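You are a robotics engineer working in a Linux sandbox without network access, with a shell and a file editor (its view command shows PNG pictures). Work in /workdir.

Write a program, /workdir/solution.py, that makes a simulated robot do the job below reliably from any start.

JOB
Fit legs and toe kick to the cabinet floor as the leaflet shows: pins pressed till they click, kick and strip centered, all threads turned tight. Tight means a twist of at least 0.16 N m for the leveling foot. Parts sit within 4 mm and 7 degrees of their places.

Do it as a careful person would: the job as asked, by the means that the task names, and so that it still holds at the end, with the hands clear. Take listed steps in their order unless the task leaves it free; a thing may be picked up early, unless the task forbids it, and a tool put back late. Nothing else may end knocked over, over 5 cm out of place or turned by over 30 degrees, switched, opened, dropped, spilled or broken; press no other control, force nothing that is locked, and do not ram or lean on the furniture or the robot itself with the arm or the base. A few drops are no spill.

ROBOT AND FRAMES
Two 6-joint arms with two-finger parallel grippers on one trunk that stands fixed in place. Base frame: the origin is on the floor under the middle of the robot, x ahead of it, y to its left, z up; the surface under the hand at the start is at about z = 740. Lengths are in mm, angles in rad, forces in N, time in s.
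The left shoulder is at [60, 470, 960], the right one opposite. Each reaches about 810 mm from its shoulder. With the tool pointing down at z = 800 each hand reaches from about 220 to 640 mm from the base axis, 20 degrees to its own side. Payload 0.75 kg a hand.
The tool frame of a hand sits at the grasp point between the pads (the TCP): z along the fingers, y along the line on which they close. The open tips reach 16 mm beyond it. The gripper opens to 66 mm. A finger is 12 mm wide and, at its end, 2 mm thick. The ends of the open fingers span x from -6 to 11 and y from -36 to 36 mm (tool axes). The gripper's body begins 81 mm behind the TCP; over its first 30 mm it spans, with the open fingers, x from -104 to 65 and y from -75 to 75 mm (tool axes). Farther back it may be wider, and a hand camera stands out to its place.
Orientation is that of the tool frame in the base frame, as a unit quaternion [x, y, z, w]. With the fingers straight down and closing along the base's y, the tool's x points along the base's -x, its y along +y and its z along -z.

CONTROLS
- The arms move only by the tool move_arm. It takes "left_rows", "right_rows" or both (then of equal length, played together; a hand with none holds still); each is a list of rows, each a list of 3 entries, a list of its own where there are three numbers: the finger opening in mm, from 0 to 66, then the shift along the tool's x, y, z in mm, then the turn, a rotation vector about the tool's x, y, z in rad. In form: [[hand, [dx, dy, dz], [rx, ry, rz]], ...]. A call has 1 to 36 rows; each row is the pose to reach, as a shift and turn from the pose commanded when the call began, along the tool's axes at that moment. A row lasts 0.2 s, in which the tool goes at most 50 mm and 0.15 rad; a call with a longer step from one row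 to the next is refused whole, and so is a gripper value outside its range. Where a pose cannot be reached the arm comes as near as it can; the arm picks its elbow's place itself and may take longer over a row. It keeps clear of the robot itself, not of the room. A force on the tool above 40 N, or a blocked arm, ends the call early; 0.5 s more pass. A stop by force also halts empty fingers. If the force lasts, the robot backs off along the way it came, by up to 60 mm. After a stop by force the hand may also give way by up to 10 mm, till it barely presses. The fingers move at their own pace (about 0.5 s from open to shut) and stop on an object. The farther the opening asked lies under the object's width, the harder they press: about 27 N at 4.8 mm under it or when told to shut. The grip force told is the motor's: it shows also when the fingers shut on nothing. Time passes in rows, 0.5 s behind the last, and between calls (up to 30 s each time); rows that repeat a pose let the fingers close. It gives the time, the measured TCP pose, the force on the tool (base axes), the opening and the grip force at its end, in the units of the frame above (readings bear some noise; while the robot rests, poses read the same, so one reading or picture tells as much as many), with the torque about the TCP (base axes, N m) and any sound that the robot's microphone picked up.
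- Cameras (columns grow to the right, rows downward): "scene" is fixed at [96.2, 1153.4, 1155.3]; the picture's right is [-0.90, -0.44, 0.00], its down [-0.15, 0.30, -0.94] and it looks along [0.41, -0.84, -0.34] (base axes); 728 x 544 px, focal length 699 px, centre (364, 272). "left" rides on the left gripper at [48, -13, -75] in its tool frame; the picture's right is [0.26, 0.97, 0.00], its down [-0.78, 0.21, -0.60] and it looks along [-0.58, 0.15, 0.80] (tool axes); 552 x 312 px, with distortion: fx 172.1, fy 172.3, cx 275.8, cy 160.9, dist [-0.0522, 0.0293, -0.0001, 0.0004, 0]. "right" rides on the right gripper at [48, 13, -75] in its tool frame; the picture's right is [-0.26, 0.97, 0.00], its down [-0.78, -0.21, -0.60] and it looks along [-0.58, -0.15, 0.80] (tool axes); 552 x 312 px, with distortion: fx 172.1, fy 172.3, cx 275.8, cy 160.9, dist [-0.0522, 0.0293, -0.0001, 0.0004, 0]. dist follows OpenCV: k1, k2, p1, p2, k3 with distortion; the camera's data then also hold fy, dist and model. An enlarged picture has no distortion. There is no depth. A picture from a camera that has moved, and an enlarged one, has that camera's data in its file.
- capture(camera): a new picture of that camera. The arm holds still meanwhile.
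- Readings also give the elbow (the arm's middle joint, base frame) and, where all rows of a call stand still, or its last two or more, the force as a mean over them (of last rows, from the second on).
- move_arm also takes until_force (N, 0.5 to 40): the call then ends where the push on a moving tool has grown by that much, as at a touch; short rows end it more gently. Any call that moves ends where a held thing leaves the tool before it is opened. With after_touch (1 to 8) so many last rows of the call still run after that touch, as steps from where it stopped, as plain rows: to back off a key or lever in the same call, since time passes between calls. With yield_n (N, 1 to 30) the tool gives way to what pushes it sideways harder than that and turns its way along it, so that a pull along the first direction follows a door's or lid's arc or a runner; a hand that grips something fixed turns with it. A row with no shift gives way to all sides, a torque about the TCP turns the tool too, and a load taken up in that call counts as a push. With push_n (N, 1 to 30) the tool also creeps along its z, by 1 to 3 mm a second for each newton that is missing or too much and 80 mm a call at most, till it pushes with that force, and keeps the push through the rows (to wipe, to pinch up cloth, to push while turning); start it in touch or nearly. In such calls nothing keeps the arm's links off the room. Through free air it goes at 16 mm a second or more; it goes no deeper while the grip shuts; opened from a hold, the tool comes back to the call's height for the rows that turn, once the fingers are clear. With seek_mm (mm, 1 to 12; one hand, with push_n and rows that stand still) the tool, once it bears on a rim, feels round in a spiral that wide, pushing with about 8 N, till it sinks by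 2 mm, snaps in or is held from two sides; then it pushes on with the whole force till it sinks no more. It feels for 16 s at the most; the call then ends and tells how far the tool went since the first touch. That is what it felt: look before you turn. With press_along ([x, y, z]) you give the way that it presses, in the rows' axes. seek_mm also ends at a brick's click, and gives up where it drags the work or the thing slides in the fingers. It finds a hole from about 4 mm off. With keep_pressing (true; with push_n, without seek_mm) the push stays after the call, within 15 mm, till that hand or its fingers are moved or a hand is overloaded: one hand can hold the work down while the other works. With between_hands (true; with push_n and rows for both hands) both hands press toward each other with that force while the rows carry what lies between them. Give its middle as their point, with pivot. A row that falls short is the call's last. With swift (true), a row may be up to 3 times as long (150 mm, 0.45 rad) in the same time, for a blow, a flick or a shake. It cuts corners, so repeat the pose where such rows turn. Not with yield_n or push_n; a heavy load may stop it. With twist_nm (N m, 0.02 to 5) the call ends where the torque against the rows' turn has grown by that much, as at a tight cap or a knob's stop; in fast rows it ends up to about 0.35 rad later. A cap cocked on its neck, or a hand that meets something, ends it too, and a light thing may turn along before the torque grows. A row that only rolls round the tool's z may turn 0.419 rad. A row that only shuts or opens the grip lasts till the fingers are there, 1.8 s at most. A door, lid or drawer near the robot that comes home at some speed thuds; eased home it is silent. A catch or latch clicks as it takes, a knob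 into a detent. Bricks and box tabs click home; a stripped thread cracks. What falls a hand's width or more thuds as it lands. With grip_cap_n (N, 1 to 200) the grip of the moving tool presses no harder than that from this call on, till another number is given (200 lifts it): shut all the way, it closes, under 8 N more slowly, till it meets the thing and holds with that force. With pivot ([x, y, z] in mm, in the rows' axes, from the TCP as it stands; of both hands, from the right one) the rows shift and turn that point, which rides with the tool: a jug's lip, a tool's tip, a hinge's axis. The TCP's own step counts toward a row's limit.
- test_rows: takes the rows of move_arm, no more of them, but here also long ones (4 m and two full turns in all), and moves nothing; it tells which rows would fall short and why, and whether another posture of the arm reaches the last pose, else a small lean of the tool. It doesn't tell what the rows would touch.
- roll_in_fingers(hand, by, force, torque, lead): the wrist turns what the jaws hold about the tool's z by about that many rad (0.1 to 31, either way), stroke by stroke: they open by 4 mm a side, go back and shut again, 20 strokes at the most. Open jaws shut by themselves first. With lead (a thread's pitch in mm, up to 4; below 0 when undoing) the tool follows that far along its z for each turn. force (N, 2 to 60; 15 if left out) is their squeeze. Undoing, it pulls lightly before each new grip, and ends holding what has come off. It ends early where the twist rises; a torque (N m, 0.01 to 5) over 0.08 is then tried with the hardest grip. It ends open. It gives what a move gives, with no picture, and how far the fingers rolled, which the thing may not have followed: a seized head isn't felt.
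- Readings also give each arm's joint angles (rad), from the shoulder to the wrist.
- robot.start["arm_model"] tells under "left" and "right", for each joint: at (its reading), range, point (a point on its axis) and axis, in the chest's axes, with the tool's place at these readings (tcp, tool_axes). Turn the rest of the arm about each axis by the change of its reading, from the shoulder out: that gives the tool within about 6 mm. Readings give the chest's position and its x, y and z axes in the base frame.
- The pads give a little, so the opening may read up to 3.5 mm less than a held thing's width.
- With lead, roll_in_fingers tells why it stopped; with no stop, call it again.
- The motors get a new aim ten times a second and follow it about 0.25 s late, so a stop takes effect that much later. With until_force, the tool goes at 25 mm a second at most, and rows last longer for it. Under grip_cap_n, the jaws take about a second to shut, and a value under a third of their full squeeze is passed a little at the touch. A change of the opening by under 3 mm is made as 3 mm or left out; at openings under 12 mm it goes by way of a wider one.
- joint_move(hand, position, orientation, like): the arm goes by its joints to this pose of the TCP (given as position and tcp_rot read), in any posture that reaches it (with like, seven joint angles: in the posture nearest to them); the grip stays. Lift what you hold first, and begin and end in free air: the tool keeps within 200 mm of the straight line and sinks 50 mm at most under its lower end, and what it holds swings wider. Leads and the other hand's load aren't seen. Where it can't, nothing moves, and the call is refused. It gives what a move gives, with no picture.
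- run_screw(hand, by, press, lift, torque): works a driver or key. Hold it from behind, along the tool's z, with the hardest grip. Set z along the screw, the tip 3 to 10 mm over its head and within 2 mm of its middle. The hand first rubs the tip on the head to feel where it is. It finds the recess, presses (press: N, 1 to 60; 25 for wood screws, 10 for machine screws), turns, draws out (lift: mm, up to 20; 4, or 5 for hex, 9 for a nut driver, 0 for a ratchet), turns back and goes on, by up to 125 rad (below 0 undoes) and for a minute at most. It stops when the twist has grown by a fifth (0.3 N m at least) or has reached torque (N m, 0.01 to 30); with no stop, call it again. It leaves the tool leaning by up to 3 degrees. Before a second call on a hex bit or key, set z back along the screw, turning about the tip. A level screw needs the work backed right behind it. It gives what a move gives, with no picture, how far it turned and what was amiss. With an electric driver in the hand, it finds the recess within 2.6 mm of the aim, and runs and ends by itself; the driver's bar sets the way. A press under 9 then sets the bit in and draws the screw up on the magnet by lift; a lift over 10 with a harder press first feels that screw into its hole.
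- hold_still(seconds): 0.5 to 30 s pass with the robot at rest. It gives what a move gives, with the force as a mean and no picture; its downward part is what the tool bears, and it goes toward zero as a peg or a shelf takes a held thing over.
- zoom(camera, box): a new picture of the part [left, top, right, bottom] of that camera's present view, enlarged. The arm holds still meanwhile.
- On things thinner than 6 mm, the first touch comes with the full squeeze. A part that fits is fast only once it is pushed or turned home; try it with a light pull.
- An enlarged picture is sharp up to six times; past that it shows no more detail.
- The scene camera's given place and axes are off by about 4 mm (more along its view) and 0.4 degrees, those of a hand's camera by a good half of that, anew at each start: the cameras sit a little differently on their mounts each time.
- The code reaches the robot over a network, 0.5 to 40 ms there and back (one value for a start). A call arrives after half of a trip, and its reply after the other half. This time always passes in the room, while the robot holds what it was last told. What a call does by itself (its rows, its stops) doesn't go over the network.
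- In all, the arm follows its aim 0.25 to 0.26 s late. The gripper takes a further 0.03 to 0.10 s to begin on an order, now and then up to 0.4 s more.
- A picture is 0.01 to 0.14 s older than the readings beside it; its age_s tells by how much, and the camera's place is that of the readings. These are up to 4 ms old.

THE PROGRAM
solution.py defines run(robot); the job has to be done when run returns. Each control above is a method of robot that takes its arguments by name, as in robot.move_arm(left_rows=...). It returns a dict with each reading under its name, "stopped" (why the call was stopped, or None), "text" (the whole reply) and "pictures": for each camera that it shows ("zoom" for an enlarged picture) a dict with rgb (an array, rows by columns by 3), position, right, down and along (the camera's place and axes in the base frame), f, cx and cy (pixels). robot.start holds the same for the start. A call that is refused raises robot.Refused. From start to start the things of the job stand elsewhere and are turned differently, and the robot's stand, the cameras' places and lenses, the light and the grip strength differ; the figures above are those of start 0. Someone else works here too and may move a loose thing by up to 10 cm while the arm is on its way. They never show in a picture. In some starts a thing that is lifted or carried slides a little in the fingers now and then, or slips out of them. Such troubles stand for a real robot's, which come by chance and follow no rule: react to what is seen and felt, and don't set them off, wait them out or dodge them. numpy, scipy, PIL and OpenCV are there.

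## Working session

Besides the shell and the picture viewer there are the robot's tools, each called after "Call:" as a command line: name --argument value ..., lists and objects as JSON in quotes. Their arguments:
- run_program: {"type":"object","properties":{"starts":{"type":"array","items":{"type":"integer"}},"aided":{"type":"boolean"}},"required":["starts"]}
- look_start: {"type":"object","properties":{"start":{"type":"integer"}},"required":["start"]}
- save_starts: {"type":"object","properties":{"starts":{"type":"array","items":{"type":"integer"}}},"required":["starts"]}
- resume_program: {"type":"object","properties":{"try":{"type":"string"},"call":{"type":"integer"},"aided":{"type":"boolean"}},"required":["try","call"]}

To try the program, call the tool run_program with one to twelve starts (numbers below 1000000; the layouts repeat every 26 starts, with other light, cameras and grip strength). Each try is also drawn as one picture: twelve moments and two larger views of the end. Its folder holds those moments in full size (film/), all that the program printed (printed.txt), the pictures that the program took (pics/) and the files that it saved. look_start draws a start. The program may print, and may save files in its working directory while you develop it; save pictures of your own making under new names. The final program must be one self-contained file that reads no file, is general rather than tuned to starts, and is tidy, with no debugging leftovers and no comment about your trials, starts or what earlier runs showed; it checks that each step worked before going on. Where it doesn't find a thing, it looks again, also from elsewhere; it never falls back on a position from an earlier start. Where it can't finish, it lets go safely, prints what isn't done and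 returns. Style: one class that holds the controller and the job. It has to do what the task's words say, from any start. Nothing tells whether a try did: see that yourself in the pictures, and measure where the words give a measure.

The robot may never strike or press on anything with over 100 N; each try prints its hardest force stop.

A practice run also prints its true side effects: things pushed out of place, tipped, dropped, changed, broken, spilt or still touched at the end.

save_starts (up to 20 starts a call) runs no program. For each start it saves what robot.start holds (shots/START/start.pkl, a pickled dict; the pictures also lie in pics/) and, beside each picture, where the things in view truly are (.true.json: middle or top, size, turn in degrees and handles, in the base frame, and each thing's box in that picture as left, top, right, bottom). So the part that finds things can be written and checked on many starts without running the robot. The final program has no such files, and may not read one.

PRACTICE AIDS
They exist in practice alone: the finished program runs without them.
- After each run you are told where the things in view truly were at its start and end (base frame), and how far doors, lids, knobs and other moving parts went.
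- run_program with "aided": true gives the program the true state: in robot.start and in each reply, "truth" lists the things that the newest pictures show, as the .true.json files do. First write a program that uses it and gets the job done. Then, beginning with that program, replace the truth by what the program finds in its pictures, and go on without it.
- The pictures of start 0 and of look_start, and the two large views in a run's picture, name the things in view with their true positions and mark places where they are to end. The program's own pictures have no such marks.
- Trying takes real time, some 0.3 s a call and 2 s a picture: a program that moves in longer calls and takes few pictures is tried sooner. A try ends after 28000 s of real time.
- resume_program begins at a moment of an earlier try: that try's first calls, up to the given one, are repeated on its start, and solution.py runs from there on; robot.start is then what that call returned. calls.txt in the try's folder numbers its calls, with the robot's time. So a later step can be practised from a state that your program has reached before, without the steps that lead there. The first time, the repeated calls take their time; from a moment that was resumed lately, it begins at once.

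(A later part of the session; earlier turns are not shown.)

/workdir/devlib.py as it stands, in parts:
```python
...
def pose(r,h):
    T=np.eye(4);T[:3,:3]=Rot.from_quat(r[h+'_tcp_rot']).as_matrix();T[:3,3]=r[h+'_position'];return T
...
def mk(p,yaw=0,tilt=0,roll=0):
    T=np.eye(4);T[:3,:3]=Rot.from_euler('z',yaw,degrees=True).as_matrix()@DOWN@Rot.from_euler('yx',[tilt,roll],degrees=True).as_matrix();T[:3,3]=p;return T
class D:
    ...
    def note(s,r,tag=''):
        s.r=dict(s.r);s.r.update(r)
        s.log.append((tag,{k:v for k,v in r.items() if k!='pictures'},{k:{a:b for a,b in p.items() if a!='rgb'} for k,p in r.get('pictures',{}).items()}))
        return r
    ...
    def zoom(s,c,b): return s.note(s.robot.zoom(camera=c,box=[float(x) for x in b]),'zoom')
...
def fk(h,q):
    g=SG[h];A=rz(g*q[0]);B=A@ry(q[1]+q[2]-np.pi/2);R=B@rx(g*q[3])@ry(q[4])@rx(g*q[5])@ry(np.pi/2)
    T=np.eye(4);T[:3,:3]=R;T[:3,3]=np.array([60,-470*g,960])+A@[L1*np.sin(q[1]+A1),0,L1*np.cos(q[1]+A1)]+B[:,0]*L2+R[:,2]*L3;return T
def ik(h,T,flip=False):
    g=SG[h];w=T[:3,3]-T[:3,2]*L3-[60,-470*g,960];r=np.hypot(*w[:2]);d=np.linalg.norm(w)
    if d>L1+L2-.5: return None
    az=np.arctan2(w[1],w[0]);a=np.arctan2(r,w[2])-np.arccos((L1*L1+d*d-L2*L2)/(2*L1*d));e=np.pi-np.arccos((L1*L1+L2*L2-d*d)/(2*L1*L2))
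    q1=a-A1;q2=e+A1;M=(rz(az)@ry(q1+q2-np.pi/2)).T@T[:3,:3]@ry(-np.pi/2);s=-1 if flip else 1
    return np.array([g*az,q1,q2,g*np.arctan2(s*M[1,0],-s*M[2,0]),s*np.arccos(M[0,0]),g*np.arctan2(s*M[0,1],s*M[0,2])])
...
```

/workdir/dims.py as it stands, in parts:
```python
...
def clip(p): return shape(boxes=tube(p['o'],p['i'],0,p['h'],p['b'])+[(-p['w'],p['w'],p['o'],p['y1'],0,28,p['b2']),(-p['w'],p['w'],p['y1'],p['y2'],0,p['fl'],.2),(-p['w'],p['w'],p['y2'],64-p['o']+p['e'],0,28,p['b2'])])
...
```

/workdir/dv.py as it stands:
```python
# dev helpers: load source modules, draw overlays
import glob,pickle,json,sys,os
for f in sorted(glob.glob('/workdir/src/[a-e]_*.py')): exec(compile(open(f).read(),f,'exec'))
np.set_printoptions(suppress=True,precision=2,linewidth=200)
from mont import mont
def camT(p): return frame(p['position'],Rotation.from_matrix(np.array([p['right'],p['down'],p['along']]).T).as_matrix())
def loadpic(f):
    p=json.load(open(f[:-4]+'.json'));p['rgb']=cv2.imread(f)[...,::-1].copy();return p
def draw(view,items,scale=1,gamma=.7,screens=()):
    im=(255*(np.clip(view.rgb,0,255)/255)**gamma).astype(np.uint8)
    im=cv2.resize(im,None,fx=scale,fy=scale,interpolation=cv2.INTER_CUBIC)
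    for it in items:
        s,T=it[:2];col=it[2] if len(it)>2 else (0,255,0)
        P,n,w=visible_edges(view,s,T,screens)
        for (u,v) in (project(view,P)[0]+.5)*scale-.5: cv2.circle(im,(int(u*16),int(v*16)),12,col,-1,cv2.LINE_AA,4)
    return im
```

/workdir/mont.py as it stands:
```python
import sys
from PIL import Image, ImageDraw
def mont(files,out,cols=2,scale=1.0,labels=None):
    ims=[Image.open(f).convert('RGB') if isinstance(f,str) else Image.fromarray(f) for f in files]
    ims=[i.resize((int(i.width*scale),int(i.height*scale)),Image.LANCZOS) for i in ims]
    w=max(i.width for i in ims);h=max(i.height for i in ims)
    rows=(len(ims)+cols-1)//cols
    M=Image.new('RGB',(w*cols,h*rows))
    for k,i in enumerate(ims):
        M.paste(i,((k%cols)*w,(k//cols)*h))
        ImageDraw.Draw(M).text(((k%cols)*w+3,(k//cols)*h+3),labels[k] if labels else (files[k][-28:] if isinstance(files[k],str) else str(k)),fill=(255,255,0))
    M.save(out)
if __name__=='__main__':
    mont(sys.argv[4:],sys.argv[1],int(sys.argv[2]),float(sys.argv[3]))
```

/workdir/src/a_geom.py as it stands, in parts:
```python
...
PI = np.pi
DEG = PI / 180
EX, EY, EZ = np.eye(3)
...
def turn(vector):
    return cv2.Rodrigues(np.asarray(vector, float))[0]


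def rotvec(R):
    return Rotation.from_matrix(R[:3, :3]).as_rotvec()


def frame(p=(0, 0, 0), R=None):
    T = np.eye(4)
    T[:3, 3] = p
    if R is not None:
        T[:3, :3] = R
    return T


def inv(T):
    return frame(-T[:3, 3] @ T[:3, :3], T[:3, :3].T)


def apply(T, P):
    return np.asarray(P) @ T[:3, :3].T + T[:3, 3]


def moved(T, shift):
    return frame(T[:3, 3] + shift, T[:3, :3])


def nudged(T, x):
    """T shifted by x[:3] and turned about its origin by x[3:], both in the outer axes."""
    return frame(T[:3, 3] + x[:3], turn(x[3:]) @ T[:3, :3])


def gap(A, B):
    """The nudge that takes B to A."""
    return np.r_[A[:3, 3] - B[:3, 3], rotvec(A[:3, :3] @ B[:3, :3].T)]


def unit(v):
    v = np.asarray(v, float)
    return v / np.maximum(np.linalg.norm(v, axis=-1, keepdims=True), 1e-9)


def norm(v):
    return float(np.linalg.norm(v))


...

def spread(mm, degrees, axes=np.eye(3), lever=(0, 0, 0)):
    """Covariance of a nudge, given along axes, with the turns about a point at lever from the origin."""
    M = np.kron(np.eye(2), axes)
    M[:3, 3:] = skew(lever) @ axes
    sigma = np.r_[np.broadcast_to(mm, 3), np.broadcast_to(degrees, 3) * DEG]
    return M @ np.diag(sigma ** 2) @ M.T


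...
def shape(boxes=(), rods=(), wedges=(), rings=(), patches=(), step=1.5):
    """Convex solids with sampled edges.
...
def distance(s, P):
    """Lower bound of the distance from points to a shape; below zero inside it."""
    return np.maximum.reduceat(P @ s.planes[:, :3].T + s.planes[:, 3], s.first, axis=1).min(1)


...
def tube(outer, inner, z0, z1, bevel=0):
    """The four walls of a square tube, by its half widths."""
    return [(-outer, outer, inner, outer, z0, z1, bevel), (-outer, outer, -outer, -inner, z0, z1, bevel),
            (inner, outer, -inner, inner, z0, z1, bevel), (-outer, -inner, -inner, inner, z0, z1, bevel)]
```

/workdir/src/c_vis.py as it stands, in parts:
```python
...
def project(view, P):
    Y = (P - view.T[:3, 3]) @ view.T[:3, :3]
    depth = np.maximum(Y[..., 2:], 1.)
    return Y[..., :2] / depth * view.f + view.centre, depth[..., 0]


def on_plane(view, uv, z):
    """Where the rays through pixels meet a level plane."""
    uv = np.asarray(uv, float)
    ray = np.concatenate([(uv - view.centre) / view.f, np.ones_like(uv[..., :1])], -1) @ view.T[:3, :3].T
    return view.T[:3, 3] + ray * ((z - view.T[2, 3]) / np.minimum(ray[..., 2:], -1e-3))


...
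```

```bash
cd /workdir
cat > exp.py <<'E'
def run(robot):
    d=D(robot);h='left';rng=np.random.default_rng(0);out=[]
    def rd():
        P=pose(d.r,h);P[:3,:3]=fk(h,np.array(d.r[h+'_joint angles'])[JI])[:3,:3];return P
    C=[rd()]
    def play(qs):
        rows=[]
        for q in qs:
            p=np.linalg.inv(C[0])@fk(h,q);rows.append([66,list(p[:3,3]),list(Rot.from_matrix(p[:3,:3]).as_rotvec())])
        d.note(robot.move_arm(left_rows=rows));C[0]=fk(h,qs[-1])
    t0=time.time()
    for k in range(4):
        T=mk([400+rng.uniform(-60,100),300+rng.uniform(-150,100),850],rng.uniform(-60,30));q=ik(h,T)
        q0=ik(h,C[0]);play([q0+(q-q0)*a for a in np.linspace(.05,1,20)])
        U=T.copy();U[2,3]+=20;up=ik(h,U)-q
        for mode in('dither','slow','fast'):
            off=np.zeros(6);E=[]
            for it in range(5):
                qc=q+off
                if mode=='dither': play([qc+np.array([8,22,-20,10,12,15])*1e-3*(-.8)**i for i in range(12)]+[qc])
                else:
                    a=up.copy();m=np.array([12,35,30,20,20,25])*1e-3;a=np.where(abs(a)<m,np.where(a<0,-m,m),a)
                    play([qc+a*f for f in([1,1,1,.85,.7,.55,.4,.3,.2,.1,0,0] if mode=='slow' else [1,1,1,.5,0,0])])
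                P=rd();e=q-ik(h,P);off+=e*(1 if it==0 else .8);E.append((P[:3,3]-T[:3,3]).round(1).tolist())
            out.append(f'{mode} {E} {(off*1000).round()}')
    open('out.txt','w').write('\n'.join(out)+f'\n{time.time()-t0}\n')
E
cat devlib.py exp.py > solution.py
```

```text
(no output)
```

Call:
run_program --starts '[3]'

```text
start 3: the program ran to its end; ended at 174 s after 64 calls; force stops 0; side effects: none; picture: runs/010_start3/film.png
truly, at the start (base frame, mm): cabinet floor panel middle [408.0, 102.0, 749.0], turned -94.0 degrees; leg socket middle [307.0, 358.0, 757.0], turned -12.0 degrees; square leg middle [315.0, -163.0, 791.0], turned -155.0 degrees; leg socket middle [344.0, 426.0, 757.0], turned 1.0 degrees; square leg middle [510.0, -146.0, 791.0], turned 163.0 degrees; leg socket middle [487.0, 373.0, 757.0], turned -37.0 degrees; square leg middle [504.0, -284.0, 791.0], turned -51.0 degrees; leg socket middle [463.0, 632.0, 757.0], turned 22.0 degrees; square leg middle [298.0, -260.0, 791.0], turned -24.0 degrees; toe kick clip middle [679.0, 465.0, 754.0], turned 158.0 degrees; toe kick clip middle [724.0, 341.0, 754.0], turned -5.0 degrees; toe kick middle [660.0, 89.0, 786.0], turned -91.0 degrees; sealing strip middle [607.0, 170.0, 748.0], turned -90.0 degrees; locking pin middle [578.0, 636.0, 748.0], turned -171.0 degrees; leveling foot middle [439.0, -429.0, 752.0], turned -22.0 degrees; locking pin middle [447.0, 478.0, 748.0], turned -154.0 degrees
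truly, at the end (base frame, mm): cabinet floor panel middle [408.0, 102.0, 749.0], turned -94.0 degrees; leg socket middle [307.0, 358.0, 757.0], turned -12.0 degrees; square leg middle [315.0, -163.0, 791.0], turned -155.0 degrees; leg socket middle [344.0, 426.0, 757.0], turned 1.0 degrees; square leg middle [510.0, -146.0, 791.0], turned 163.0 degrees; leg socket middle [487.0, 373.0, 757.0], turned -37.0 degrees; square leg middle [504.0, -284.0, 791.0], turned -51.0 degrees; leg socket middle [463.0, 632.0, 757.0], turned 22.0 degrees; square leg middle [298.0, -260.0, 791.0], turned -24.0 degrees; toe kick clip middle [679.0, 465.0, 754.0], turned 158.0 degrees; toe kick clip middle [724.0, 341.0, 754.0], turned -5.0 degrees; toe kick middle [660.0, 89.0, 786.0], turned -91.0 degrees; sealing strip middle [607.0, 170.0, 748.0], turned -90.0 degrees; locking pin middle [578.0, 636.0, 748.0], turned -171.0 degrees; leveling foot middle [439.0, -429.0, 752.0], turned -22.0 degrees; locking pin middle [447.0, 478.0, 748.0], turned -154.0 degrees
```

```bash
cd /workdir; R=$(ls -d runs/* | tail -1); cat $R/out.txt
```

```text
dither [[0.1, 4.2, -7.4], [-0.3, 0.6, -1.6], [-0.4, 0.2, -1.3], [-0.2, 0.1, -0.7], [-0.7, 0.1, 0.5]] [ -0. -19.  -4.  19.   0.  -8.]
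slow [[1.3, 1.9, 0.1], [0.1, -0.4, 0.8], [1.0, 0.8, 0.3], [-0.2, 0.4, -0.8], [-0.3, -0.5, 0.6]] [-1.  0.  3. 16. -3. -1.]
fast [[2.6, 2.0, 0.7], [0.2, -0.4, 1.3], [-0.6, -0.2, -0.8], [0.9, 0.3, -1.5], [-2.4, 0.2, 1.1]] [-2.  2. -1. 16. -1. -8.]
dither [[-0.9, 4.2, -3.1], [0.7, -0.4, -0.1], [-0.2, -0.4, -0.4], [0.1, 0.4, 0.5], [1.0, -0.4, 0.2]] [ 2. -9. -1. 18.  2. -8.]
slow [[2.4, 2.4, 1.7], [0.6, -0.2, 0.2], [-0.5, 0.1, 0.1], [0.9, 0.3, 0.6], [-0.6, -0.0, -0.8]] [ -1.   3.   4.  25.  -2. -12.]
fast [[2.9, 1.5, 2.1], [-0.7, -0.5, 0.0], [-0.2, 1.0, 0.4], [0.3, 0.6, 0.4], [0.9, 0.6, -1.0]] [ -0.   3.   5.  26.  -3. -16.]
dither [[-1.0, 3.2, -5.1], [-0.2, -0.2, -1.8], [0.0, 0.0, -0.1], [-0.3, 0.0, 1.0], [-0.4, 0.5, 1.5]] [  0. -11.  -1.  16.  -5.  -8.]
slow [[2.1, 1.6, 2.6], [0.2, 0.3, -0.7], [-0.1, 0.0, 0.8], [-0.1, 0.5, -1.2], [-0.9, 0.1, 0.4]] [-1.  4.  1. 20. -1. -8.]
fast [[1.4, 1.5, 2.6], [0.3, 0.1, -0.6], [-0.7, -0.2, 0.5], [0.8, 0.4, 0.6], [-0.1, -0.6, 0.9]] [-3.  5.  6. 19. -9. -6.]
dither [[-0.4, 2.2, -4.3], [-0.4, 0.8, -2.7], [-0.4, 0.3, -0.8], [0.1, -0.3, 0.3], [-0.0, 0.9, 0.2]] [  2. -15.  -1.  15.  -0.  -3.]
slow [[1.8, 2.6, 2.9], [0.1, -1.8, -0.1], [0.3, 0.4, 0.2], [0.1, -0.4, -0.7], [-0.5, -0.3, 0.6]] [-3.  2.  7. 15. -7. -3.]
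fast [[2.1, 0.8, 2.6], [-0.4, 0.5, -0.4], [-0.2, -0.8, 0.8], [0.7, 0.1, 0.3], [-0.4, -0.1, -0.1]] [-2.  4.  5. 13. -4. -7.]
292.628746509552
```

```bash
cd /workdir
cat > src/b_model.py <<'E'

# ---------------------------------------------------------------- the things of the job

TABLE = 740.
PANEL_TOP = TABLE + 18
CORNERS = [(x, y) for y in (55, -85) for x in (-150, 150)]
KICK_LINE, KICK_BOTTOM = 89.85, 29.2
BORES = [(side * x, row + y, 0, 3.9) for side in (-1, 1) for row in (55, -85)
         for x, y in ((162, 13), (162, -13), (124, 0), (106, 0))]
SHAPES = {
    'panel': shape([(-190, 190, -125, 125, -18, 0, 0)], rings=BORES, step=2.5,
                   patches=[(-65, 65, 53, 71, 0), (-55, 55, -40, 0, 0)]),
    'socket': shape([(-21, 56, -21, 21, 0, 4, .3), *tube(18.45, 14.45, 4, 26, .3)], rings=[(44, 0, 4, 4.6)],
                    rods=[(x, y, -9, 0, 3.4, .9) for x, y in ((-12, 13), (-12, -13), (26, 0))]),
    'pin': shape(rods=[(0, 0, 0, 14, 8, 1.5), (0, 0, -14.3, 0, 3.5, 1.9)], step=1),
    'leg': shape([(-14, 14, -14, 14, 0, 90, 1)], [(0, 0, 90, 102, 4.4, .5)]),
    'clip': shape([*tube(18.5, 14.45, 0, 24, .3), (-14, 14, 18.5, 28.5, 0, 28, .7),
                   (-14, 14, 28.5, 41.2, 0, 3.2, .2), (-14, 14, 41.2, 45.8, 0, 28, .7)]),
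    'foot': shape(rods=[(0, 0, 0, 16.3, 16.6, 0), (0, 0, 16.3, 24, 23, 1)]),
    'kick': shape([(-190, 190, -6, 6, 0, 80, 1)], step=3),
    'strip': shape([(-190, 190, -9.6, 9.6, 12, 16, .9), (-190, 190, 6.5, 9.6, 0, 12, .9),
                    (-190, 190, -9.6, -6.5, 0, 12, .9)], step=3),
    'block': shape([(-100, 100, -18, 18, 0, 20, 0)], rings=[(x, 0, 20, 4.2) for x in (-75, -25, 25, 75)], step=2.5),
    'stand': shape([(-80, 80, -17, 17, 0, 6, 0), (-80, 80, -17, -6.5, 6, 18, 0), (-80, 80, 6.5, 17, 6, 18, 0)], step=3),
    'leaflet': shape([(0, 3, -206, 206, 0, 295, 0)], step=4),
    'platform': shape([(-300, 172, -700, 700, 0, 835, 0)], [(60, y, 835, 990, 95, 0) for y in (-470, 470)], step=200),
}
LEAFLET_LEAN = turn(EY * 30 * DEG)


@lru_cache(None)
def fingers(opening, grow=0.):
    """Both fingers in the tool frame, thickened by grow."""
    def level(side, x0, x1, thick, z):
        return (x0 - grow, x1 + grow, *sorted(side * np.array([opening / 2, opening / 2 + thick + grow])), z)
    return shape(wedges=[w for side in (-1, 1) for w in (
        (level(side, -22, 22, 25, -50), level(side, -5, 5, 2, 16 + grow)),
        (level(side, -26, 30, 30, -80), level(side, -22, 30, 27, -42)))], step=7)


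def finger_tips(opening):
    tips = shape(wedges=[((-11, 12, *sorted(side * (opening / 2 + np.array([.8, 11.5]))), -14),
                          (-5, 5, *sorted(side * (opening / 2 + np.array([0, 1.7]))), 16)) for side in (-1, 1)], step=1)
    tips.edges = tips.edges[tips.edges[:, 2] > -6]
    return tips


def skin_points(s, spacing):
    """Points spread over the edges and faces of a shape."""
    points = [s.edges[:, :3], *s.corners]
    for c in s.corners:
        a, b = c[np.array(np.triu_indices(len(c), 1))[:, ::1 if len(c) == 8 else 5]]
        points += [a + t * (b - a) for t in np.linspace(0, 1, 2 + int(np.ptp(c, axis=0).max() / spacing))]
    points = np.vstack(points)
    return points[np.unique(np.round(points / spacing), axis=0, return_index=True)[1]]


@lru_cache(None)
def hand_points(opening):
    body = shape([(-30, 30, -77, 77, -108, -76, 0), (-115, -30, -25, 25, -140, -92, 0),
                  (30, 65, -30, 30, -105, -68, 0), (-35, 35, -35, 35, -230, -108, 0)], step=14)
    jaws = fingers(opening)
    return np.vstack([skin_points(body, 16), *body.corners, skin_points(jaws, 7), *jaws.corners])


@lru_cache(None)
def part_points(kind):
    s = SHAPES[kind]
    return np.vstack([skin_points(s, 7 if s.radius < 100 else 12), *s.corners])


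# ---------------------------------------------------------------- arm kinematics

SIDE = {'left': 1, 'right': -1}
UPPER_ARM, FOREARM, HAND, ELBOW_SET = np.hypot(300, 59.55), 300., 199.8, np.arctan2(59.55, 300)
LOWEST_JOINTS = np.array([-2., -1.2, .33, -2.3, .25, -2.9])
HIGHEST_JOINTS = np.array([2., 1.17, 3., 2.3, 2.1, 2.9])
MIDDLE_JOINTS = np.array([.6, .4, 1.5, 0, 1.2, .5])


def shoulder(hand):
    return np.array([60., 470. * SIDE[hand], 960.])


def chain(hand, q):
    """Tool pose, joint axes and points on them, for joint angles q."""
    mirror = -SIDE[hand]
    base = turn(EZ * mirror * q[0])
    arm = base @ turn(EY * (q[1] + q[2] - PI / 2))
    rolled = arm @ turn(EX * mirror * q[3])
    R = rolled @ turn(EY * q[4]) @ turn(EX * mirror * q[5]) @ turn(EY * PI / 2)
    root = shoulder(hand)
    elbow = root + base @ [np.sin(q[1] + ELBOW_SET), 0, np.cos(q[1] + ELBOW_SET)] * UPPER_ARM
    wrist = elbow + arm[:, 0] * FOREARM
    axes = np.array([mirror * EZ, base[:, 1], base[:, 1], mirror * arm[:, 0], rolled[:, 1], mirror * R[:, 2]])
    return frame(wrist + R[:, 2] * HAND, R), axes, np.array([root, root, elbow, wrist, wrist, wrist])


def forward(hand, q):
    return chain(hand, q)[0]


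def inverse(hand, T):
    """Joint angles for a tool pose with the elbow up; beyond reach the arm is left stretched."""
    mirror = -SIDE[hand]
    w = T[:3, 3] - T[:3, 2] * HAND - shoulder(hand)
    d = min(norm(w), UPPER_ARM + FOREARM - 1e-6)
    swing = np.arctan2(w[1], w[0])
    rise = np.arccos(np.clip((UPPER_ARM ** 2 + d * d - FOREARM ** 2) / (2 * UPPER_ARM * d), -1, 1))
    bend = np.arccos(np.clip((d * d - UPPER_ARM ** 2 - FOREARM ** 2) / (2 * UPPER_ARM * FOREARM), -1, 1))
    q1, q2 = np.arctan2(norm(w[:2]), w[2]) - rise - ELBOW_SET, bend + ELBOW_SET
    M = (turn(EZ * swing) @ turn(EY * (q1 + q2 - PI / 2))).T @ T[:3, :3] @ turn(-EY * PI / 2)
    return np.array([mirror * swing, q1, q2, mirror * np.arctan2(M[1, 0], -M[2, 0]),
                     np.arccos(np.clip(M[0, 0], -1, 1)), mirror * np.arctan2(M[0, 1], M[0, 2])])


def joint_error(hand, q, error):
    """True minus read joint angles; error holds offsets, gains and sag under the arm's weight."""
    T, axes, points = chain(hand, q)
    masses = ((points[1] + points[2]) / 2, (points[2] + points[3]) / 2, T[:3, 3] - 120 * T[:3, 2])
    load = sum(((c - points)[:, ::-1][:, 1:] * axes[:, :2] * [-1, 1]).sum(1) * (np.arange(6) <= last)
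               for c, last in zip(masses, (1, 2, 4))) / 110
    return error[:6] + error[6:12] * (q - MIDDLE_JOINTS) + error[12:18] * load


def pointing(yaw, tilt=0., roll=0.):
    """Tool axes: fingers down, turned by yaw, their tips swung forward by tilt and to the left by roll."""
    return turn(EZ * yaw) @ turn(-EY * tilt) @ turn(EX * roll) @ np.diag([-1., 1, -1])

E
cat > src/f_arm.py <<'E'

class Trouble(Exception):
    """A step did not go as planned."""


class CabinetBase:
    """Controls both arms and does the job."""

    def __init__(self, robot):
        self.robot = robot
        self.arms = {hand: Record(error=np.zeros(18), opening=66., held=None) for hand in SIDE}
        self.things = [Record(kind='platform', T=frame(), fitted=False)]
        self.panel = None
        self.sightings = []
        self.note(robot.start)
        for hand, arm in self.arms.items():
            picture = robot.start['pictures'][hand]
            axes = Rotation.from_matrix(np.transpose([picture['right'], picture['down'], picture['along']]))
            arm.lens = Record(f=picture['f'], centre=np.array([picture['cx'], picture['cy']]),
                              size=np.array(picture['rgb'].shape[1::-1]))
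            arm.given_mount = inv(arm.read) @ frame(picture['position'], axes.as_matrix())
            arm.mount = arm.finger_mount = arm.given_mount
            arm.command = arm.read

    # ------------------------------------------------------------ readings

    def note(self, reply):
        for hand, arm in self.arms.items():
            if hand + '_position' in reply:
                q = np.delete(reply[hand + '_joint angles'], 2)
                arm.read = frame(reply[hand + '_position'], forward(hand, q)[:3, :3])
                arm.q = inverse(hand, arm.read)
                arm.width = reply[hand + '_opening']
                arm.force = np.array(reply.get(hand + '_mean force', reply[hand + '_force']))
                arm.torque = np.array(reply[hand + '_wrist_torque'])
        return reply

    def pose_at(self, hand, q):
        """Where the tool truly is at read joint angles q."""
        return forward(hand, q + joint_error(hand, q, self.arms[hand].error))

    def tool(self, hand):
        return self.pose_at(hand, self.arms[hand].q)

    def joints_for(self, hand, T, slack=0.):
        """Joint readings that put the tool truly at T, or None where the arm can't."""
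        true = inverse(hand, T)
        if ((true < LOWEST_JOINTS - .12) | (true > HIGHEST_JOINTS + .12)).any():
            return None
        error = self.arms[hand].error
        q = true - joint_error(hand, true - error[:6], error)
        inside = (q > LOWEST_JOINTS - slack).all() and (q < HIGHEST_JOINTS + slack).all()
        return q if inside and true[2] > LOWEST_JOINTS[2] - slack else None

    # ------------------------------------------------------------ free space

    def clearance(self, points, skip=()):
        """How far points stay from the table and the known things, up to 40 mm."""
        least = min(40., points[:, 2].min() - TABLE)
        low, high = points.min(0) - least, points.max(0) + least
        carried = [arm.held.thing for arm in self.arms.values() if arm.held]
        for thing in self.things:
            s = SHAPES[thing.kind]
            middle = apply(thing.T, s.middle)
            reach = abs(thing.T[:3, :3]) @ (s.high - s.middle)
            if (middle + reach < low).any() or (middle - reach > high).any():
                continue
            near = points[(abs(points - middle) < reach + max(least, 0)).all(1)]
            if len(near) and not any(thing is other for other in (*skip, *carried)):
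                least = min(least, distance(s, apply(inv(thing.T), near)).min())
        return least

    def bulk(self, hand, opening=None, held=True):
        """Points of the hand and what it holds, in the tool frame."""
        arm = self.arms[hand]
        points = hand_points(2 * int(np.ceil((max(arm.opening, arm.width) if opening is None else opening) / 2)))
        if held and arm.held:
            points = np.vstack([points, apply(arm.held.T, part_points(arm.held.thing.kind))])
        return points

    def line(self, hand, A, B, step=25.):
        """Joint path on which the tool goes straight from A to B, or None."""
        way = gap(B, A)
        count = int(max(1, np.ceil(norm(way[:3]) / step), np.ceil(norm(way[3:]) / .12)))
        path = [self.joints_for(hand, nudged(A, way * k / count), .06) for k in range(1, count + 1)]
        return None if any(q is None for q in path) else path

    def raised(self, hand, T, height):
        """Joint path from T up to a height, drawing in where the arm is too short for that."""
        if height <= T[2, 3]:
            return []
        inward = unit((shoulder(hand) - T[:3, 3] + T[:3, 2] * HAND) * [1, 1, 0])
        for pull in (0, 15, 30, 60, 100, -40):
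            path = self.line(hand, T, moved(T, EZ * (height - T[2, 3]) + inward * pull))
            if path:
                return path
        return None

    def route(self, hand, goal, skip=()):
        """The lowest joint path to a tool pose that keeps clear of everything, or None."""
        start, q_start, q_goal = self.tool(hand), self.arms[hand].q, self.joints_for(hand, goal, .06)
        if q_goal is None:
            return None
        points = self.bulk(hand)
        ends = [(T[:3, 3], self.clearance(apply(T, points), skip) - 1.5) for T in (start, goal)]
        low = min(start[2, 3], goal[2, 3])
        for height in low + np.array([0, 25, 50, 80, 110, 150, 190, 240, 300]):
            up, down = self.raised(hand, start, height), self.raised(hand, goal, height)
            if up is None or down is None:
                continue
            a, b = [q_start, *up][-1], [q_goal, *down][-1]
            way = gap(forward(hand, b), forward(hand, a))
            count = int(max(1, norm(way[:3]) / 22, abs(b - a).sum() / .22))
            path = [*up, *(a + (b - a) * k / count for k in range(1, count + 1)), *[q_goal, *down][-2::-1]]
            for q in path:
                T = self.pose_at(hand, q)
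                need = min(16, *(max(free, 0) + .05 * norm(T[:3, 3] - p) for p, free in ends))
                if self.clearance(apply(T, points), skip) < need:
                    break
            else:
                return path
        return None

    # ------------------------------------------------------------ motion

    def send(self, hand, poses, **options):
        """Command poses (as the motors read them), one a row; tells whether the call ran through."""
        arm = self.arms[hand]
        steps = [inv(arm.command) @ T for T in poses]
        rows = [[float(arm.opening), s[:3, 3].tolist(), rotvec(s).tolist()] for s in steps]
        reply = self.note(self.robot.move_arm(**{hand + '_rows': rows}, **options))
        whole = not reply['stopped'] and 'out of reach' not in reply['text']
        arm.command = poses[-1] if whole and 'push_n' not in options else arm.read
        arm.reply = reply
        return whole

    def follow(self, hand, path, pace=1., **options):
        """Run along a joint path, starting and ending gently."""
        arm = self.arms[hand]
        knots = np.array([inverse(hand, arm.command), *path])
        poses = [forward(hand, q) for q in knots]
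        ways = np.array([gap(b, a) for a, b in zip(poses, poses[1:])])
        cost = np.maximum(np.linalg.norm(ways[:, :3], axis=1) / 44, np.linalg.norm(ways[:, 3:], axis=1) / .12)
        cost = np.r_[0, np.cumsum(np.maximum(cost, abs(np.diff(knots, axis=0)).max(1) / .2) + 1e-6)] / pace
        speeds = np.ones(int(np.ceil(cost[-1] + .9)))
        speeds[[0, -1]] = .55
        marks = np.cumsum(speeds) / speeds.sum() * cost[-1]
        rows = [forward(hand, [np.interp(m, cost, j) for j in knots.T]) for m in marks]
        while rows:
            turned = [norm(rotvec(inv(arm.command) @ T)) for T in rows[:36]]
            count = next((k for k, a in enumerate(turned) if a > 1.7), len(turned))
            if not self.send(hand, rows[:count], **options):
                return False
            rows = rows[count:]
        return True

    def travel(self, hand, goal, skip=(), pace=1.):
        path = self.route(hand, goal, skip)
        if path is None:
            raise Trouble('no free way for the %s hand' % hand)
        if not self.follow(hand, path, pace):
            raise Trouble('the %s hand was stopped on its way' % hand)

    def set_fingers(self, hand, opening, **options):
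        arm = self.arms[hand]
        arm.opening = float(np.clip(opening, 0, 66))
        self.send(hand, [arm.command], **options)

    def park(self, hand):
        goal = frame([300, 520 * SIDE[hand], 1010], pointing(0))
        if norm(self.tool(hand)[:3, 3] - goal[:3, 3]) > 30:
            self.travel(hand, goal)

E
cat > src/g_look.py <<'E'
    # ------------------------------------------------------------ looking

    def snap(self, hand, box):
        """An enlarged picture of a part of the hand camera's view."""
        arm = self.arms[hand]
        picture = self.robot.zoom(camera=hand, box=[float(b) for b in box])['pictures']['zoom']
        axes = Rotation.from_matrix(np.transpose([picture['right'], picture['down'], picture['along']]))
        arm.read = frame(picture['position'], axes.as_matrix()) @ inv(arm.given_mount)
        arm.q = inverse(hand, arm.read)
        view = make_view(picture, None)
        view.hand, view.q, view.width = hand, arm.q, int(round(arm.width))
        self.locate(view)
        return view

    def locate(self, view):
        """Give a view its camera pose, as far as the arm's errors are known by now."""
        view.tool = self.pose_at(view.hand, view.q)
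        view.T = view.tool @ self.arms[view.hand].mount
        view.screens = [(fingers(view.width, 1.5), view.tool)]

    def look(self, hand, points, margin=10.):
        """A picture enlarged around world points, with a margin in mm."""
        lens = self.arms[hand].lens
        uv, depth = project(Record(T=self.tool(hand) @ self.arms[hand].mount, f=lens.f, centre=lens.centre), points)
        pad = margin * lens.f / np.maximum(depth[:, None], 40)
        low, high = np.clip((uv - pad).min(0), 0, lens.size), np.clip((uv + pad).max(0), 0, lens.size)
        half = lens.size / 2 * np.clip(((high - low) / lens.size).max(), 1 / 5.5, 1)
        middle = np.clip((low + high) / 2, half, lens.size - half)
        return self.snap(hand, [*(middle - half), *(middle + half)])

    def viewpoint(self, hand, aim, reach, R):
        """The tool pose with axes R from which aim shows just above the finger tips, reach away."""
        sight = R @ unit([-.2, .08 * SIDE[hand], 1])
        return frame(aim - sight * reach - R @ self.arms[hand].mount[:3, 3], R)

    def overlook(self, hand, aim, reach=330., yaw=0., tilt=0., roll=0.):
        """Go to look down on a point, leaning more where the arm is short, and take a wide picture."""
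        away = np.asarray(aim) - shoulder(hand)
        outward = np.cross(unit(away * [1, 1, 0]), EZ)
        for lean in np.array([0, 8, 16, 24, 32, 40, -10, -20]) * DEG:
            goal = self.viewpoint(hand, aim, reach, turn(outward * lean) @ pointing(yaw, tilt, roll))
            if self.joints_for(hand, goal) is not None and self.clearance(apply(goal, self.bulk(hand))) > 25:
                self.travel(hand, goal)
                size = self.arms[hand].lens.size
                return self.snap(hand, size[[0, 1, 0, 1]] * [.24, 0, .76, .52])
        return None

    # ------------------------------------------------------------ calibration

    def measure_fingers(self, hand):
        """Fix the camera's place on the hand by where it sees the finger tips."""
        arm = self.arms[hand]
        view = self.look(hand, apply(self.tool(hand), [[0, -36, 8], [0, 36, 8]]), 14)
        view.T, view.screens = arm.given_mount, []
        tips = fit(finger_tips(arm.width), frame(), spread(1.6, .01), [view], blur=9)
        if tips.score > .45:
            arm.mount = arm.finger_mount = moved(arm.given_mount, -tips.T[:3, 3])
        return tips.score > .45

    def panel_guesses(self, view):
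        """Poses of the panel that would explain a blue label in the view."""
        r, g, b = np.moveaxis(view.rgb + 1, 2, 0)
        blue = cv2.morphologyEx(((b > 1.15 * r) & (b > .95 * g)).astype(np.uint8), cv2.MORPH_CLOSE, np.ones((3, 3)))
        for contour in cv2.findContours(blue, cv2.RETR_EXTERNAL, cv2.CHAIN_APPROX_NONE)[0]:
            middle, size, angle = cv2.minAreaRect(on_plane(view, contour[:, 0], PANEL_TOP)[:, :2].astype(np.float32))
            if 95 < max(size) < 175 and 10 < min(size) < 34:
                for half in (0, PI):
                    R = turn(EZ * (angle * DEG + half + (size[0] < size[1]) * PI / 2))
                    yield frame([*middle, PANEL_TOP], R) @ frame([0, -62, 0])

    def sight_panel(self, view):
        """Find the panel in a view however wrong the arm reads, and learn the arm's errors from it."""
        panel, loose = SHAPES['panel'], spread(40, 8)
        best = fit(panel, self.panel.T, loose, [view], blur=12) if self.panel else Record(score=0)
        for guess in self.panel_guesses(view):
            for tilt in np.array([(0, 0), (4, 0), (-4, 0), (0, 4), (0, -4), (5, 5), (-5, 5), (5, -5), (-5, -5)]) * DEG:
                if best.score < .62:
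                    start = nudged(guess @ frame([0, 62, 0]), np.r_[0, 0, 0, tilt, 0]) @ frame([0, -62, 0])
                    best = max(best, fit(panel, start, loose, [view], blur=14), key=lambda found: found.score)
        if best.score < .55 or best.seen < 120:
            return False
        if self.panel is None:
            self.panel = Record(kind='panel', T=upright(best.T, PANEL_TOP), fitted=True)
            self.things.append(self.panel)
        noise = best.cov + spread(.5, .07, lever=view.T[:3, 3] - best.T[:3, 3])
        self.sightings.append((view.hand, view.q, inv(view.T) @ best.T, np.linalg.cholesky(np.linalg.inv(noise)).T))
        self.solve_errors()
        return True

    def solve_errors(self):
        """The joint errors, camera turns and panel pose that best explain all sightings of the panel."""
        scale = np.r_[2, 2, 2, 4, 4, 4, np.full(6, .5), np.full(6, .25), np.full(3, .25)] * DEG
        tips, panel = frame([0, 0, 16]), self.panel.T

        def unpack(x):
            for arm, part in zip(self.arms.values(), x[3:].reshape(2, -1) * scale):
                arm.error = part[:18]
                arm.mount = tips @ frame(R=turn(part[18:])) @ inv(tips) @ arm.finger_mount
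            self.panel.T = nudged(panel, np.r_[x[:2], 0, 0, 0, x[2] * DEG])

        def misfit(x):
            unpack(x)
            return np.concatenate([x[3:]] + [
                weight @ gap(self.pose_at(hand, q) @ self.arms[hand].mount @ seen, self.panel.T)
                for hand, q, seen, weight in self.sightings])

        unpack(least_squares(misfit, np.zeros(3 + 2 * len(scale)), loss='soft_l1', f_scale=2., max_nfev=15).x)

    def calibrate(self, hand):
        """Look at the panel from several postures; returns the views."""
        side, views, good = SIDE[hand], [], 0
        for aim in ((430, 130), (380, 60), (380, 220), (480, 130), (330, 130), (430, -40), (430, 320)):
            if self.panel is None:
                views.append(self.overlook(hand, [*aim, TABLE], 350, -.6 * side))
                if views[-1] and not self.sight_panel(views[-1]):
                    self.sight_panel(self.snap(hand, [0, 0, *self.arms[hand].lens.size]))
        if self.panel is None:
            raise Trouble('the panel was not found')
        for yaw, tilt, roll, reach in ((-50, 0, 0, 330), (5, 10, -22, 300), (-110, 18, 12, 300), (-165, -10, 20, 300),
                                       (-70, -15, 0, 300), (-30, 25, 15, 320), (-90, 5, -15, 330), (-10, 0, 0, 330)):
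            if good < 5:
                aim = self.panel.T[:3, 3] + [15, 20 * side, 0]
                views.append(self.overlook(hand, aim, reach, yaw * DEG * side, tilt * DEG, roll * DEG * side))
                good += bool(views[-1]) and self.sight_panel(views[-1])
        if good < 3:
            raise Trouble('the %s hand could not be calibrated' % hand)
        return [view for view in views if view]

    def sweep(self, hand, spots):
        views = [self.overlook(hand, [*spot, TABLE]) for spot in spots]
        return [view for view in views if view]

    def survey(self):
        """Calibrate both arms and take pictures of the whole table."""
        views = []
        self.park('right')
        for hand, spots in (('left', ((560, 150), (700, 230), (740, 530), (590, 560), (440, 560), (300, 540))),
                            ('right', ((560, -20), (700, -200), (560, -260), (430, -260), (300, -240)))):
            self.overlook(hand, [420, 420 * SIDE[hand], TABLE])
            if not self.measure_fingers(hand):
                self.overlook(hand, [330, 300 * SIDE[hand], TABLE], yaw=-SIDE[hand])
                self.measure_fingers(hand)
            self.set_fingers(hand, 0)
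            views += self.calibrate(hand) + self.sweep(hand, spots)
            self.park(hand)
        for view in views:
            self.locate(view)
        return views

E
cat >> src/a_geom.py <<'E'
E
python3 - <<'E'
s=open('/workdir/src/a_geom.py').read()
s=s.replace('''def spread(''','''def heading(T):
    return float(np.arctan2(T[1, 0], T[0, 0]))


def upright(T, z):
    """T set level at height z."""
    return frame([*T[:2, 3], z], turn(EZ * heading(T)))


def spread(''')
open('/workdir/src/a_geom.py','w').write(s)
E
cat > build.sh <<'E'
#!/bin/bash
# usage: build.sh [experiment file]   (no argument: the final program)
cd /workdir
if [ -n "$1" ]; then cat src/[a-y]_*.py dbg.py $1 > solution.py; else cat src/[a-z]_*.py > solution.py; fi
python3 -m py_compile solution.py && rm -rf __pycache__/solution*
E
chmod +x build.sh
cat > dbg.py <<'E'


import pickle, time, os, traceback
np.set_printoptions(suppress=True,precision=1,linewidth=220)
_t0=time.time();_log=open('log.txt','a')
def log(*a):
    print(f'[{time.time()-_t0:6.0f}]',*a,file=_log,flush=True)
def slim(v): return dict(rgb=np.clip(v.raw,0,255).astype(np.uint8),f=v.f,cx=v.centre[0]+.5,cy=v.centre[1]+.5,T=v.T,tool=v.tool,hand=v.hand,q=v.q,width=v.width)
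_mv=make_view
def make_view(p,T,screens=()):
    v=_mv(p,T,screens);v.raw=p['rgb'];return v
E
cat > exp.py <<'E'
def run(robot):
    j=CabinetBase(robot)
    f=j.sight_panel
    def sp(v):
        ok=f(v);log('sight',v.hand,ok,np.degrees(j.arms[v.hand].error[:6]));return ok
    j.sight_panel=sp
    views=j.survey()
    log('clock',j.arms['right'].reply['clock'],'panel',j.panel.T[:3,3],np.degrees(heading(j.panel.T)))
    for h,a in j.arms.items(): log(h,np.degrees(a.error),(a.mount-a.given_mount)[:3,3])
    for h,q,seen,w in j.sightings: log(h,gap(j.pose_at(h,q)@j.arms[h].mount,j.panel.T@inv(seen))*[1,1,1,573,573,573])
    pickle.dump(dict(views=[slim(v) for v in views],panel=j.panel.T,arms={h:{k:v for k,v in vars(a).items() if k not in('reply',)} for h,a in j.arms.items()},sightings=j.sightings),open('survey.pkl','wb'))
E
./build.sh exp.py; python3 - <<'E'
import sys;sys.path.insert(0,'/workdir')
from dv import *
print(len(hand_points(40)),{k:len(part_points(k)) for k in SHAPES if k not in('platform',)})
q=np.array([.5,.3,1.5,.2,1.1,.4])
import devlib
for h in SIDE: print(abs(forward(h,q)-devlib.fk(h,q)).max(),inverse(h,forward(h,q)),joint_error(h,q,np.r_[np.zeros(12),np.ones(6)]))
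print(pointing(0,.3),pointing(0,0,.3))
E
```

```text
793 {'panel': 572, 'socket': 374, 'pin': 95, 'leg': 236, 'clip': 273, 'foot': 201, 'kick': 143, 'strip': 179, 'block': 199, 'stand': 380, 'leaflet': 192}
0.0 [0.5 0.3 1.5 0.2 1.1 0.4] [ 0.    7.47  4.16 -0.13  0.17  0.  ]
0.0 [0.5 0.3 1.5 0.2 1.1 0.4] [ 0.    7.47  4.16 -0.13  0.17  0.  ]
[[-0.96  0.    0.3 ]
 [ 0.    1.    0.  ]
 [-0.3   0.   -0.96]] [[-1.    0.    0.  ]
 [ 0.    0.96  0.3 ]
 [ 0.    0.3  -0.96]]
```

Call:
run_program --starts '[0,2,5,10]'

```text
start 0: the program ran to its end; ended at 80 s after 61 calls; force stops 0; side effects: none; picture: runs/011_start0/film.png
truly, at the start (base frame, mm): cabinet floor panel middle [410.0, 203.0, 749.0], turned -94.0 degrees; leg socket middle [308.0, 474.0, 757.0], turned 5.0 degrees; square leg middle [484.0, -93.0, 791.0], turned -161.0 degrees; leg socket middle [422.0, 544.0, 757.0], turned 14.0 degrees; square leg middle [633.0, -152.0, 791.0], turned 103.0 degrees; leg socket middle [519.0, 468.0, 757.0], turned 13.0 degrees; square leg middle [473.0, -192.0, 791.0], turned -84.0 degrees; leg socket middle [630.0, 665.0, 757.0], turned 98.0 degrees; square leg middle [590.0, -90.0, 791.0], turned -6.0 degrees; toe kick clip middle [723.0, 585.0, 754.0], turned -84.0 degrees; toe kick clip middle [583.0, 562.0, 754.0], turned -179.0 degrees; toe kick middle [649.0, 125.0, 786.0], turned -84.0 degrees; sealing strip middle [577.0, 203.0, 748.0], turned -90.0 degrees; locking pin middle [521.0, 545.0, 748.0], turned -152.0 degrees; leveling foot middle [551.0, -169.0, 752.0], turned -69.0 degrees; locking pin middle [680.0, 464.0, 748.0], turned -171.0 degrees
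truly, at the end (base frame, mm): cabinet floor panel middle [410.0, 203.0, 749.0], turned -94.0 degrees; leg socket middle [308.0, 474.0, 757.0], turned 5.0 degrees; square leg middle [484.0, -93.0, 791.0], turned -161.0 degrees; leg socket middle [422.0, 544.0, 757.0], turned 14.0 degrees; square leg middle [633.0, -152.0, 791.0], turned 103.0 degrees; leg socket middle [519.0, 468.0, 757.0], turned 13.0 degrees; square leg middle [473.0, -192.0, 791.0], turned -84.0 degrees; leg socket middle [630.0, 665.0, 757.0], turned 98.0 degrees; square leg middle [590.0, -90.0, 791.0], turned -6.0 degrees; toe kick clip middle [723.0, 585.0, 754.0], turned -84.0 degrees; toe kick clip middle [583.0, 562.0, 754.0], turned -179.0 degrees; toe kick middle [649.0, 125.0, 786.0], turned -84.0 degrees; sealing strip middle [577.0, 203.0, 748.0], turned -90.0 degrees; locking pin middle [521.0, 545.0, 748.0], turned -152.0 degrees; leveling foot middle [551.0, -169.0, 752.0], turned -69.0 degrees; locking pin middle [680.0, 464.0, 748.0], turned -171.0 degrees

start 2: the program ran to its end; ended at 79 s after 60 calls; force stops 0; side effects: none; picture: runs/011_start2/film.png
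truly, at the start (base frame, mm): cabinet floor panel middle [415.0, 100.0, 749.0], turned -90.0 degrees; leg socket middle [368.0, 367.0, 757.0], turned 3.0 degrees; square leg middle [489.0, -175.0, 791.0], turned -22.0 degrees; leg socket middle [554.0, 592.0, 757.0], turned -174.0 degrees; square leg middle [317.0, -272.0, 791.0], turned -134.0 degrees; leg socket middle [480.0, 373.0, 757.0], turned 60.0 degrees; square leg middle [561.0, -158.0, 791.0], turned 25.0 degrees; leg socket middle [716.0, 232.0, 757.0], turned -91.0 degrees; square leg middle [499.0, -240.0, 791.0], turned -93.0 degrees; toe kick clip middle [565.0, 382.0, 754.0], turned -90.0 degrees; toe kick clip middle [664.0, 411.0, 754.0], turned 110.0 degrees; toe kick middle [631.0, 123.0, 786.0], turned -89.0 degrees; sealing strip middle [578.0, 85.0, 748.0], turned -91.0 degrees; locking pin middle [290.0, 362.0, 748.0], turned 155.0 degrees; leveling foot middle [571.0, -229.0, 752.0], turned -113.0 degrees; locking pin middle [566.0, 466.0, 748.0], turned 42.0 degrees
truly, at the end (base frame, mm): cabinet floor panel middle [415.0, 100.0, 749.0], turned -90.0 degrees; leg socket middle [368.0, 367.0, 757.0], turned 3.0 degrees; square leg middle [489.0, -175.0, 791.0], turned -22.0 degrees; leg socket middle [554.0, 592.0, 757.0], turned -174.0 degrees; square leg middle [317.0, -272.0, 791.0], turned -134.0 degrees; leg socket middle [480.0, 373.0, 757.0], turned 60.0 degrees; square leg middle [561.0, -158.0, 791.0], turned 25.0 degrees; leg socket middle [716.0, 232.0, 757.0], turned -91.0 degrees; square leg middle [499.0, -240.0, 791.0], turned -93.0 degrees; toe kick clip middle [565.0, 382.0, 754.0], turned -90.0 degrees; toe kick clip middle [664.0, 411.0, 754.0], turned 110.0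 degrees; toe kick middle [631.0, 123.0, 786.0], turned -89.0 degrees; sealing strip middle [578.0, 85.0, 748.0], turned -91.0 degrees; locking pin middle [290.0, 362.0, 748.0], turned 155.0 degrees; leveling foot middle [571.0, -229.0, 752.0], turned -113.0 degrees; locking pin middle [566.0, 466.0, 748.0], turned 42.0 degrees

start 5: the program ran to its end; ended at 76 s after 59 calls; force stops 0; side effects: none; picture: runs/011_start5/film.png
truly, at the start (base frame, mm): cabinet floor panel middle [391.0, 88.0, 749.0], turned -92.0 degrees; leg socket middle [602.0, 614.0, 757.0], turned 65.0 degrees; square leg middle [370.0, -358.0, 791.0], turned 57.0 degrees; leg socket middle [452.0, 371.0, 757.0], turned -5.0 degrees; square leg middle [474.0, -249.0, 791.0], turned -98.0 degrees; leg socket middle [549.0, 385.0, 757.0], turned -83.0 degrees; square leg middle [520.0, -296.0, 791.0], turned -89.0 degrees; leg socket middle [310.0, 584.0, 757.0], turned -157.0 degrees; square leg middle [434.0, -159.0, 791.0], turned 14.0 degrees; toe kick clip middle [658.0, 373.0, 754.0], turned 79.0 degrees; toe kick clip middle [772.0, 413.0, 754.0], turned 88.0 degrees; toe kick middle [635.0, 99.0, 786.0], turned -90.0 degrees; sealing strip middle [550.0, 65.0, 748.0], turned -90.0 degrees; locking pin middle [371.0, 421.0, 748.0], turned 120.0 degrees; leveling foot middle [317.0, -192.0, 752.0], turned -123.0 degrees; locking pin middle [320.0, 345.0, 748.0], turned -6.0 degrees
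truly, at the end (base frame, mm): cabinet floor panel middle [391.0, 88.0, 749.0], turned -92.0 degrees; leg socket middle [602.0, 614.0, 757.0], turned 65.0 degrees; square leg middle [370.0, -358.0, 791.0], turned 57.0 degrees; leg socket middle [452.0, 371.0, 757.0], turned -5.0 degrees; square leg middle [474.0, -249.0, 791.0], turned -98.0 degrees; leg socket middle [549.0, 385.0, 757.0], turned -83.0 degrees; square leg middle [520.0, -296.0, 791.0], turned -89.0 degrees; leg socket middle [310.0, 584.0, 757.0], turned -157.0 degrees; square leg middle [434.0, -159.0, 791.0], turned 14.0 degrees; toe kick clip middle [658.0, 373.0, 754.0], turned 79.0 degrees; toe kick clip middle [772.0, 413.0, 754.0], turned 88.0 degrees; toe kick middle [635.0, 99.0, 786.0], turned -90.0 degrees; sealing strip middle [550.0, 65.0, 748.0], turned -90.0 degrees; locking pin middle [371.0, 421.0, 748.0], turned 120.0 degrees; leveling foot middle [317.0, -192.0, 752.0], turned -123.0 degrees; locking pin middle [320.0, 345.0, 748.0], turned -6.0 degrees

start 10: the program ran to its end; ended at 76 s after 58 calls; force stops 0; side effects: none; picture: runs/011_start10/film.png
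truly, at the start (base frame, mm): cabinet floor panel middle [397.0, 163.0, 749.0], turned -90.0 degrees; leg socket middle [333.0, 425.0, 757.0], turned 168.0 degrees; square leg middle [510.0, -100.0, 791.0], turned 0.0 degrees; leg socket middle [309.0, 523.0, 757.0], turned 19.0 degrees; square leg middle [476.0, -230.0, 791.0], turned 113.0 degrees; leg socket middle [500.0, 422.0, 757.0], turned 24.0 degrees; square leg middle [377.0, -200.0, 791.0], turned -120.0 degrees; leg socket middle [450.0, 712.0, 757.0], turned 73.0 degrees; square leg middle [323.0, -273.0, 791.0], turned 68.0 degrees; toe kick clip middle [679.0, 446.0, 754.0], turned 156.0 degrees; toe kick clip middle [618.0, 634.0, 754.0], turned -146.0 degrees; toe kick middle [611.0, 174.0, 786.0], turned -97.0 degrees; sealing strip middle [685.0, 197.0, 748.0], turned 88.0 degrees; locking pin middle [435.0, 563.0, 748.0], turned -157.0 degrees; leveling foot middle [308.0, -84.0, 752.0], turned 158.0 degrees; locking pin middle [618.0, 466.0, 748.0], turned -122.0 degrees
truly, at the end (base frame, mm): cabinet floor panel middle [397.0, 163.0, 749.0], turned -90.0 degrees; leg socket middle [333.0, 425.0, 757.0], turned 168.0 degrees; square leg middle [510.0, -100.0, 791.0], turned 0.0 degrees; leg socket middle [309.0, 523.0, 757.0], turned 19.0 degrees; square leg middle [476.0, -230.0, 791.0], turned 113.0 degrees; leg socket middle [500.0, 422.0, 757.0], turned 24.0 degrees; square leg middle [377.0, -200.0, 791.0], turned -120.0 degrees; leg socket middle [450.0, 712.0, 757.0], turned 73.0 degrees; square leg middle [323.0, -273.0, 791.0], turned 68.0 degrees; toe kick clip middle [679.0, 446.0, 754.0], turned 156.0 degrees; toe kick clip middle [618.0, 634.0, 754.0], turned -146.0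 degrees; toe kick middle [611.0, 174.0, 786.0], turned -97.0 degrees; sealing strip middle [685.0, 197.0, 748.0], turned 88.0 degrees; locking pin middle [435.0, 563.0, 748.0], turned -157.0 degrees; leveling foot middle [308.0, -84.0, 752.0], turned 158.0 degrees; locking pin middle [618.0, 466.0, 748.0], turned -122.0 degrees
```

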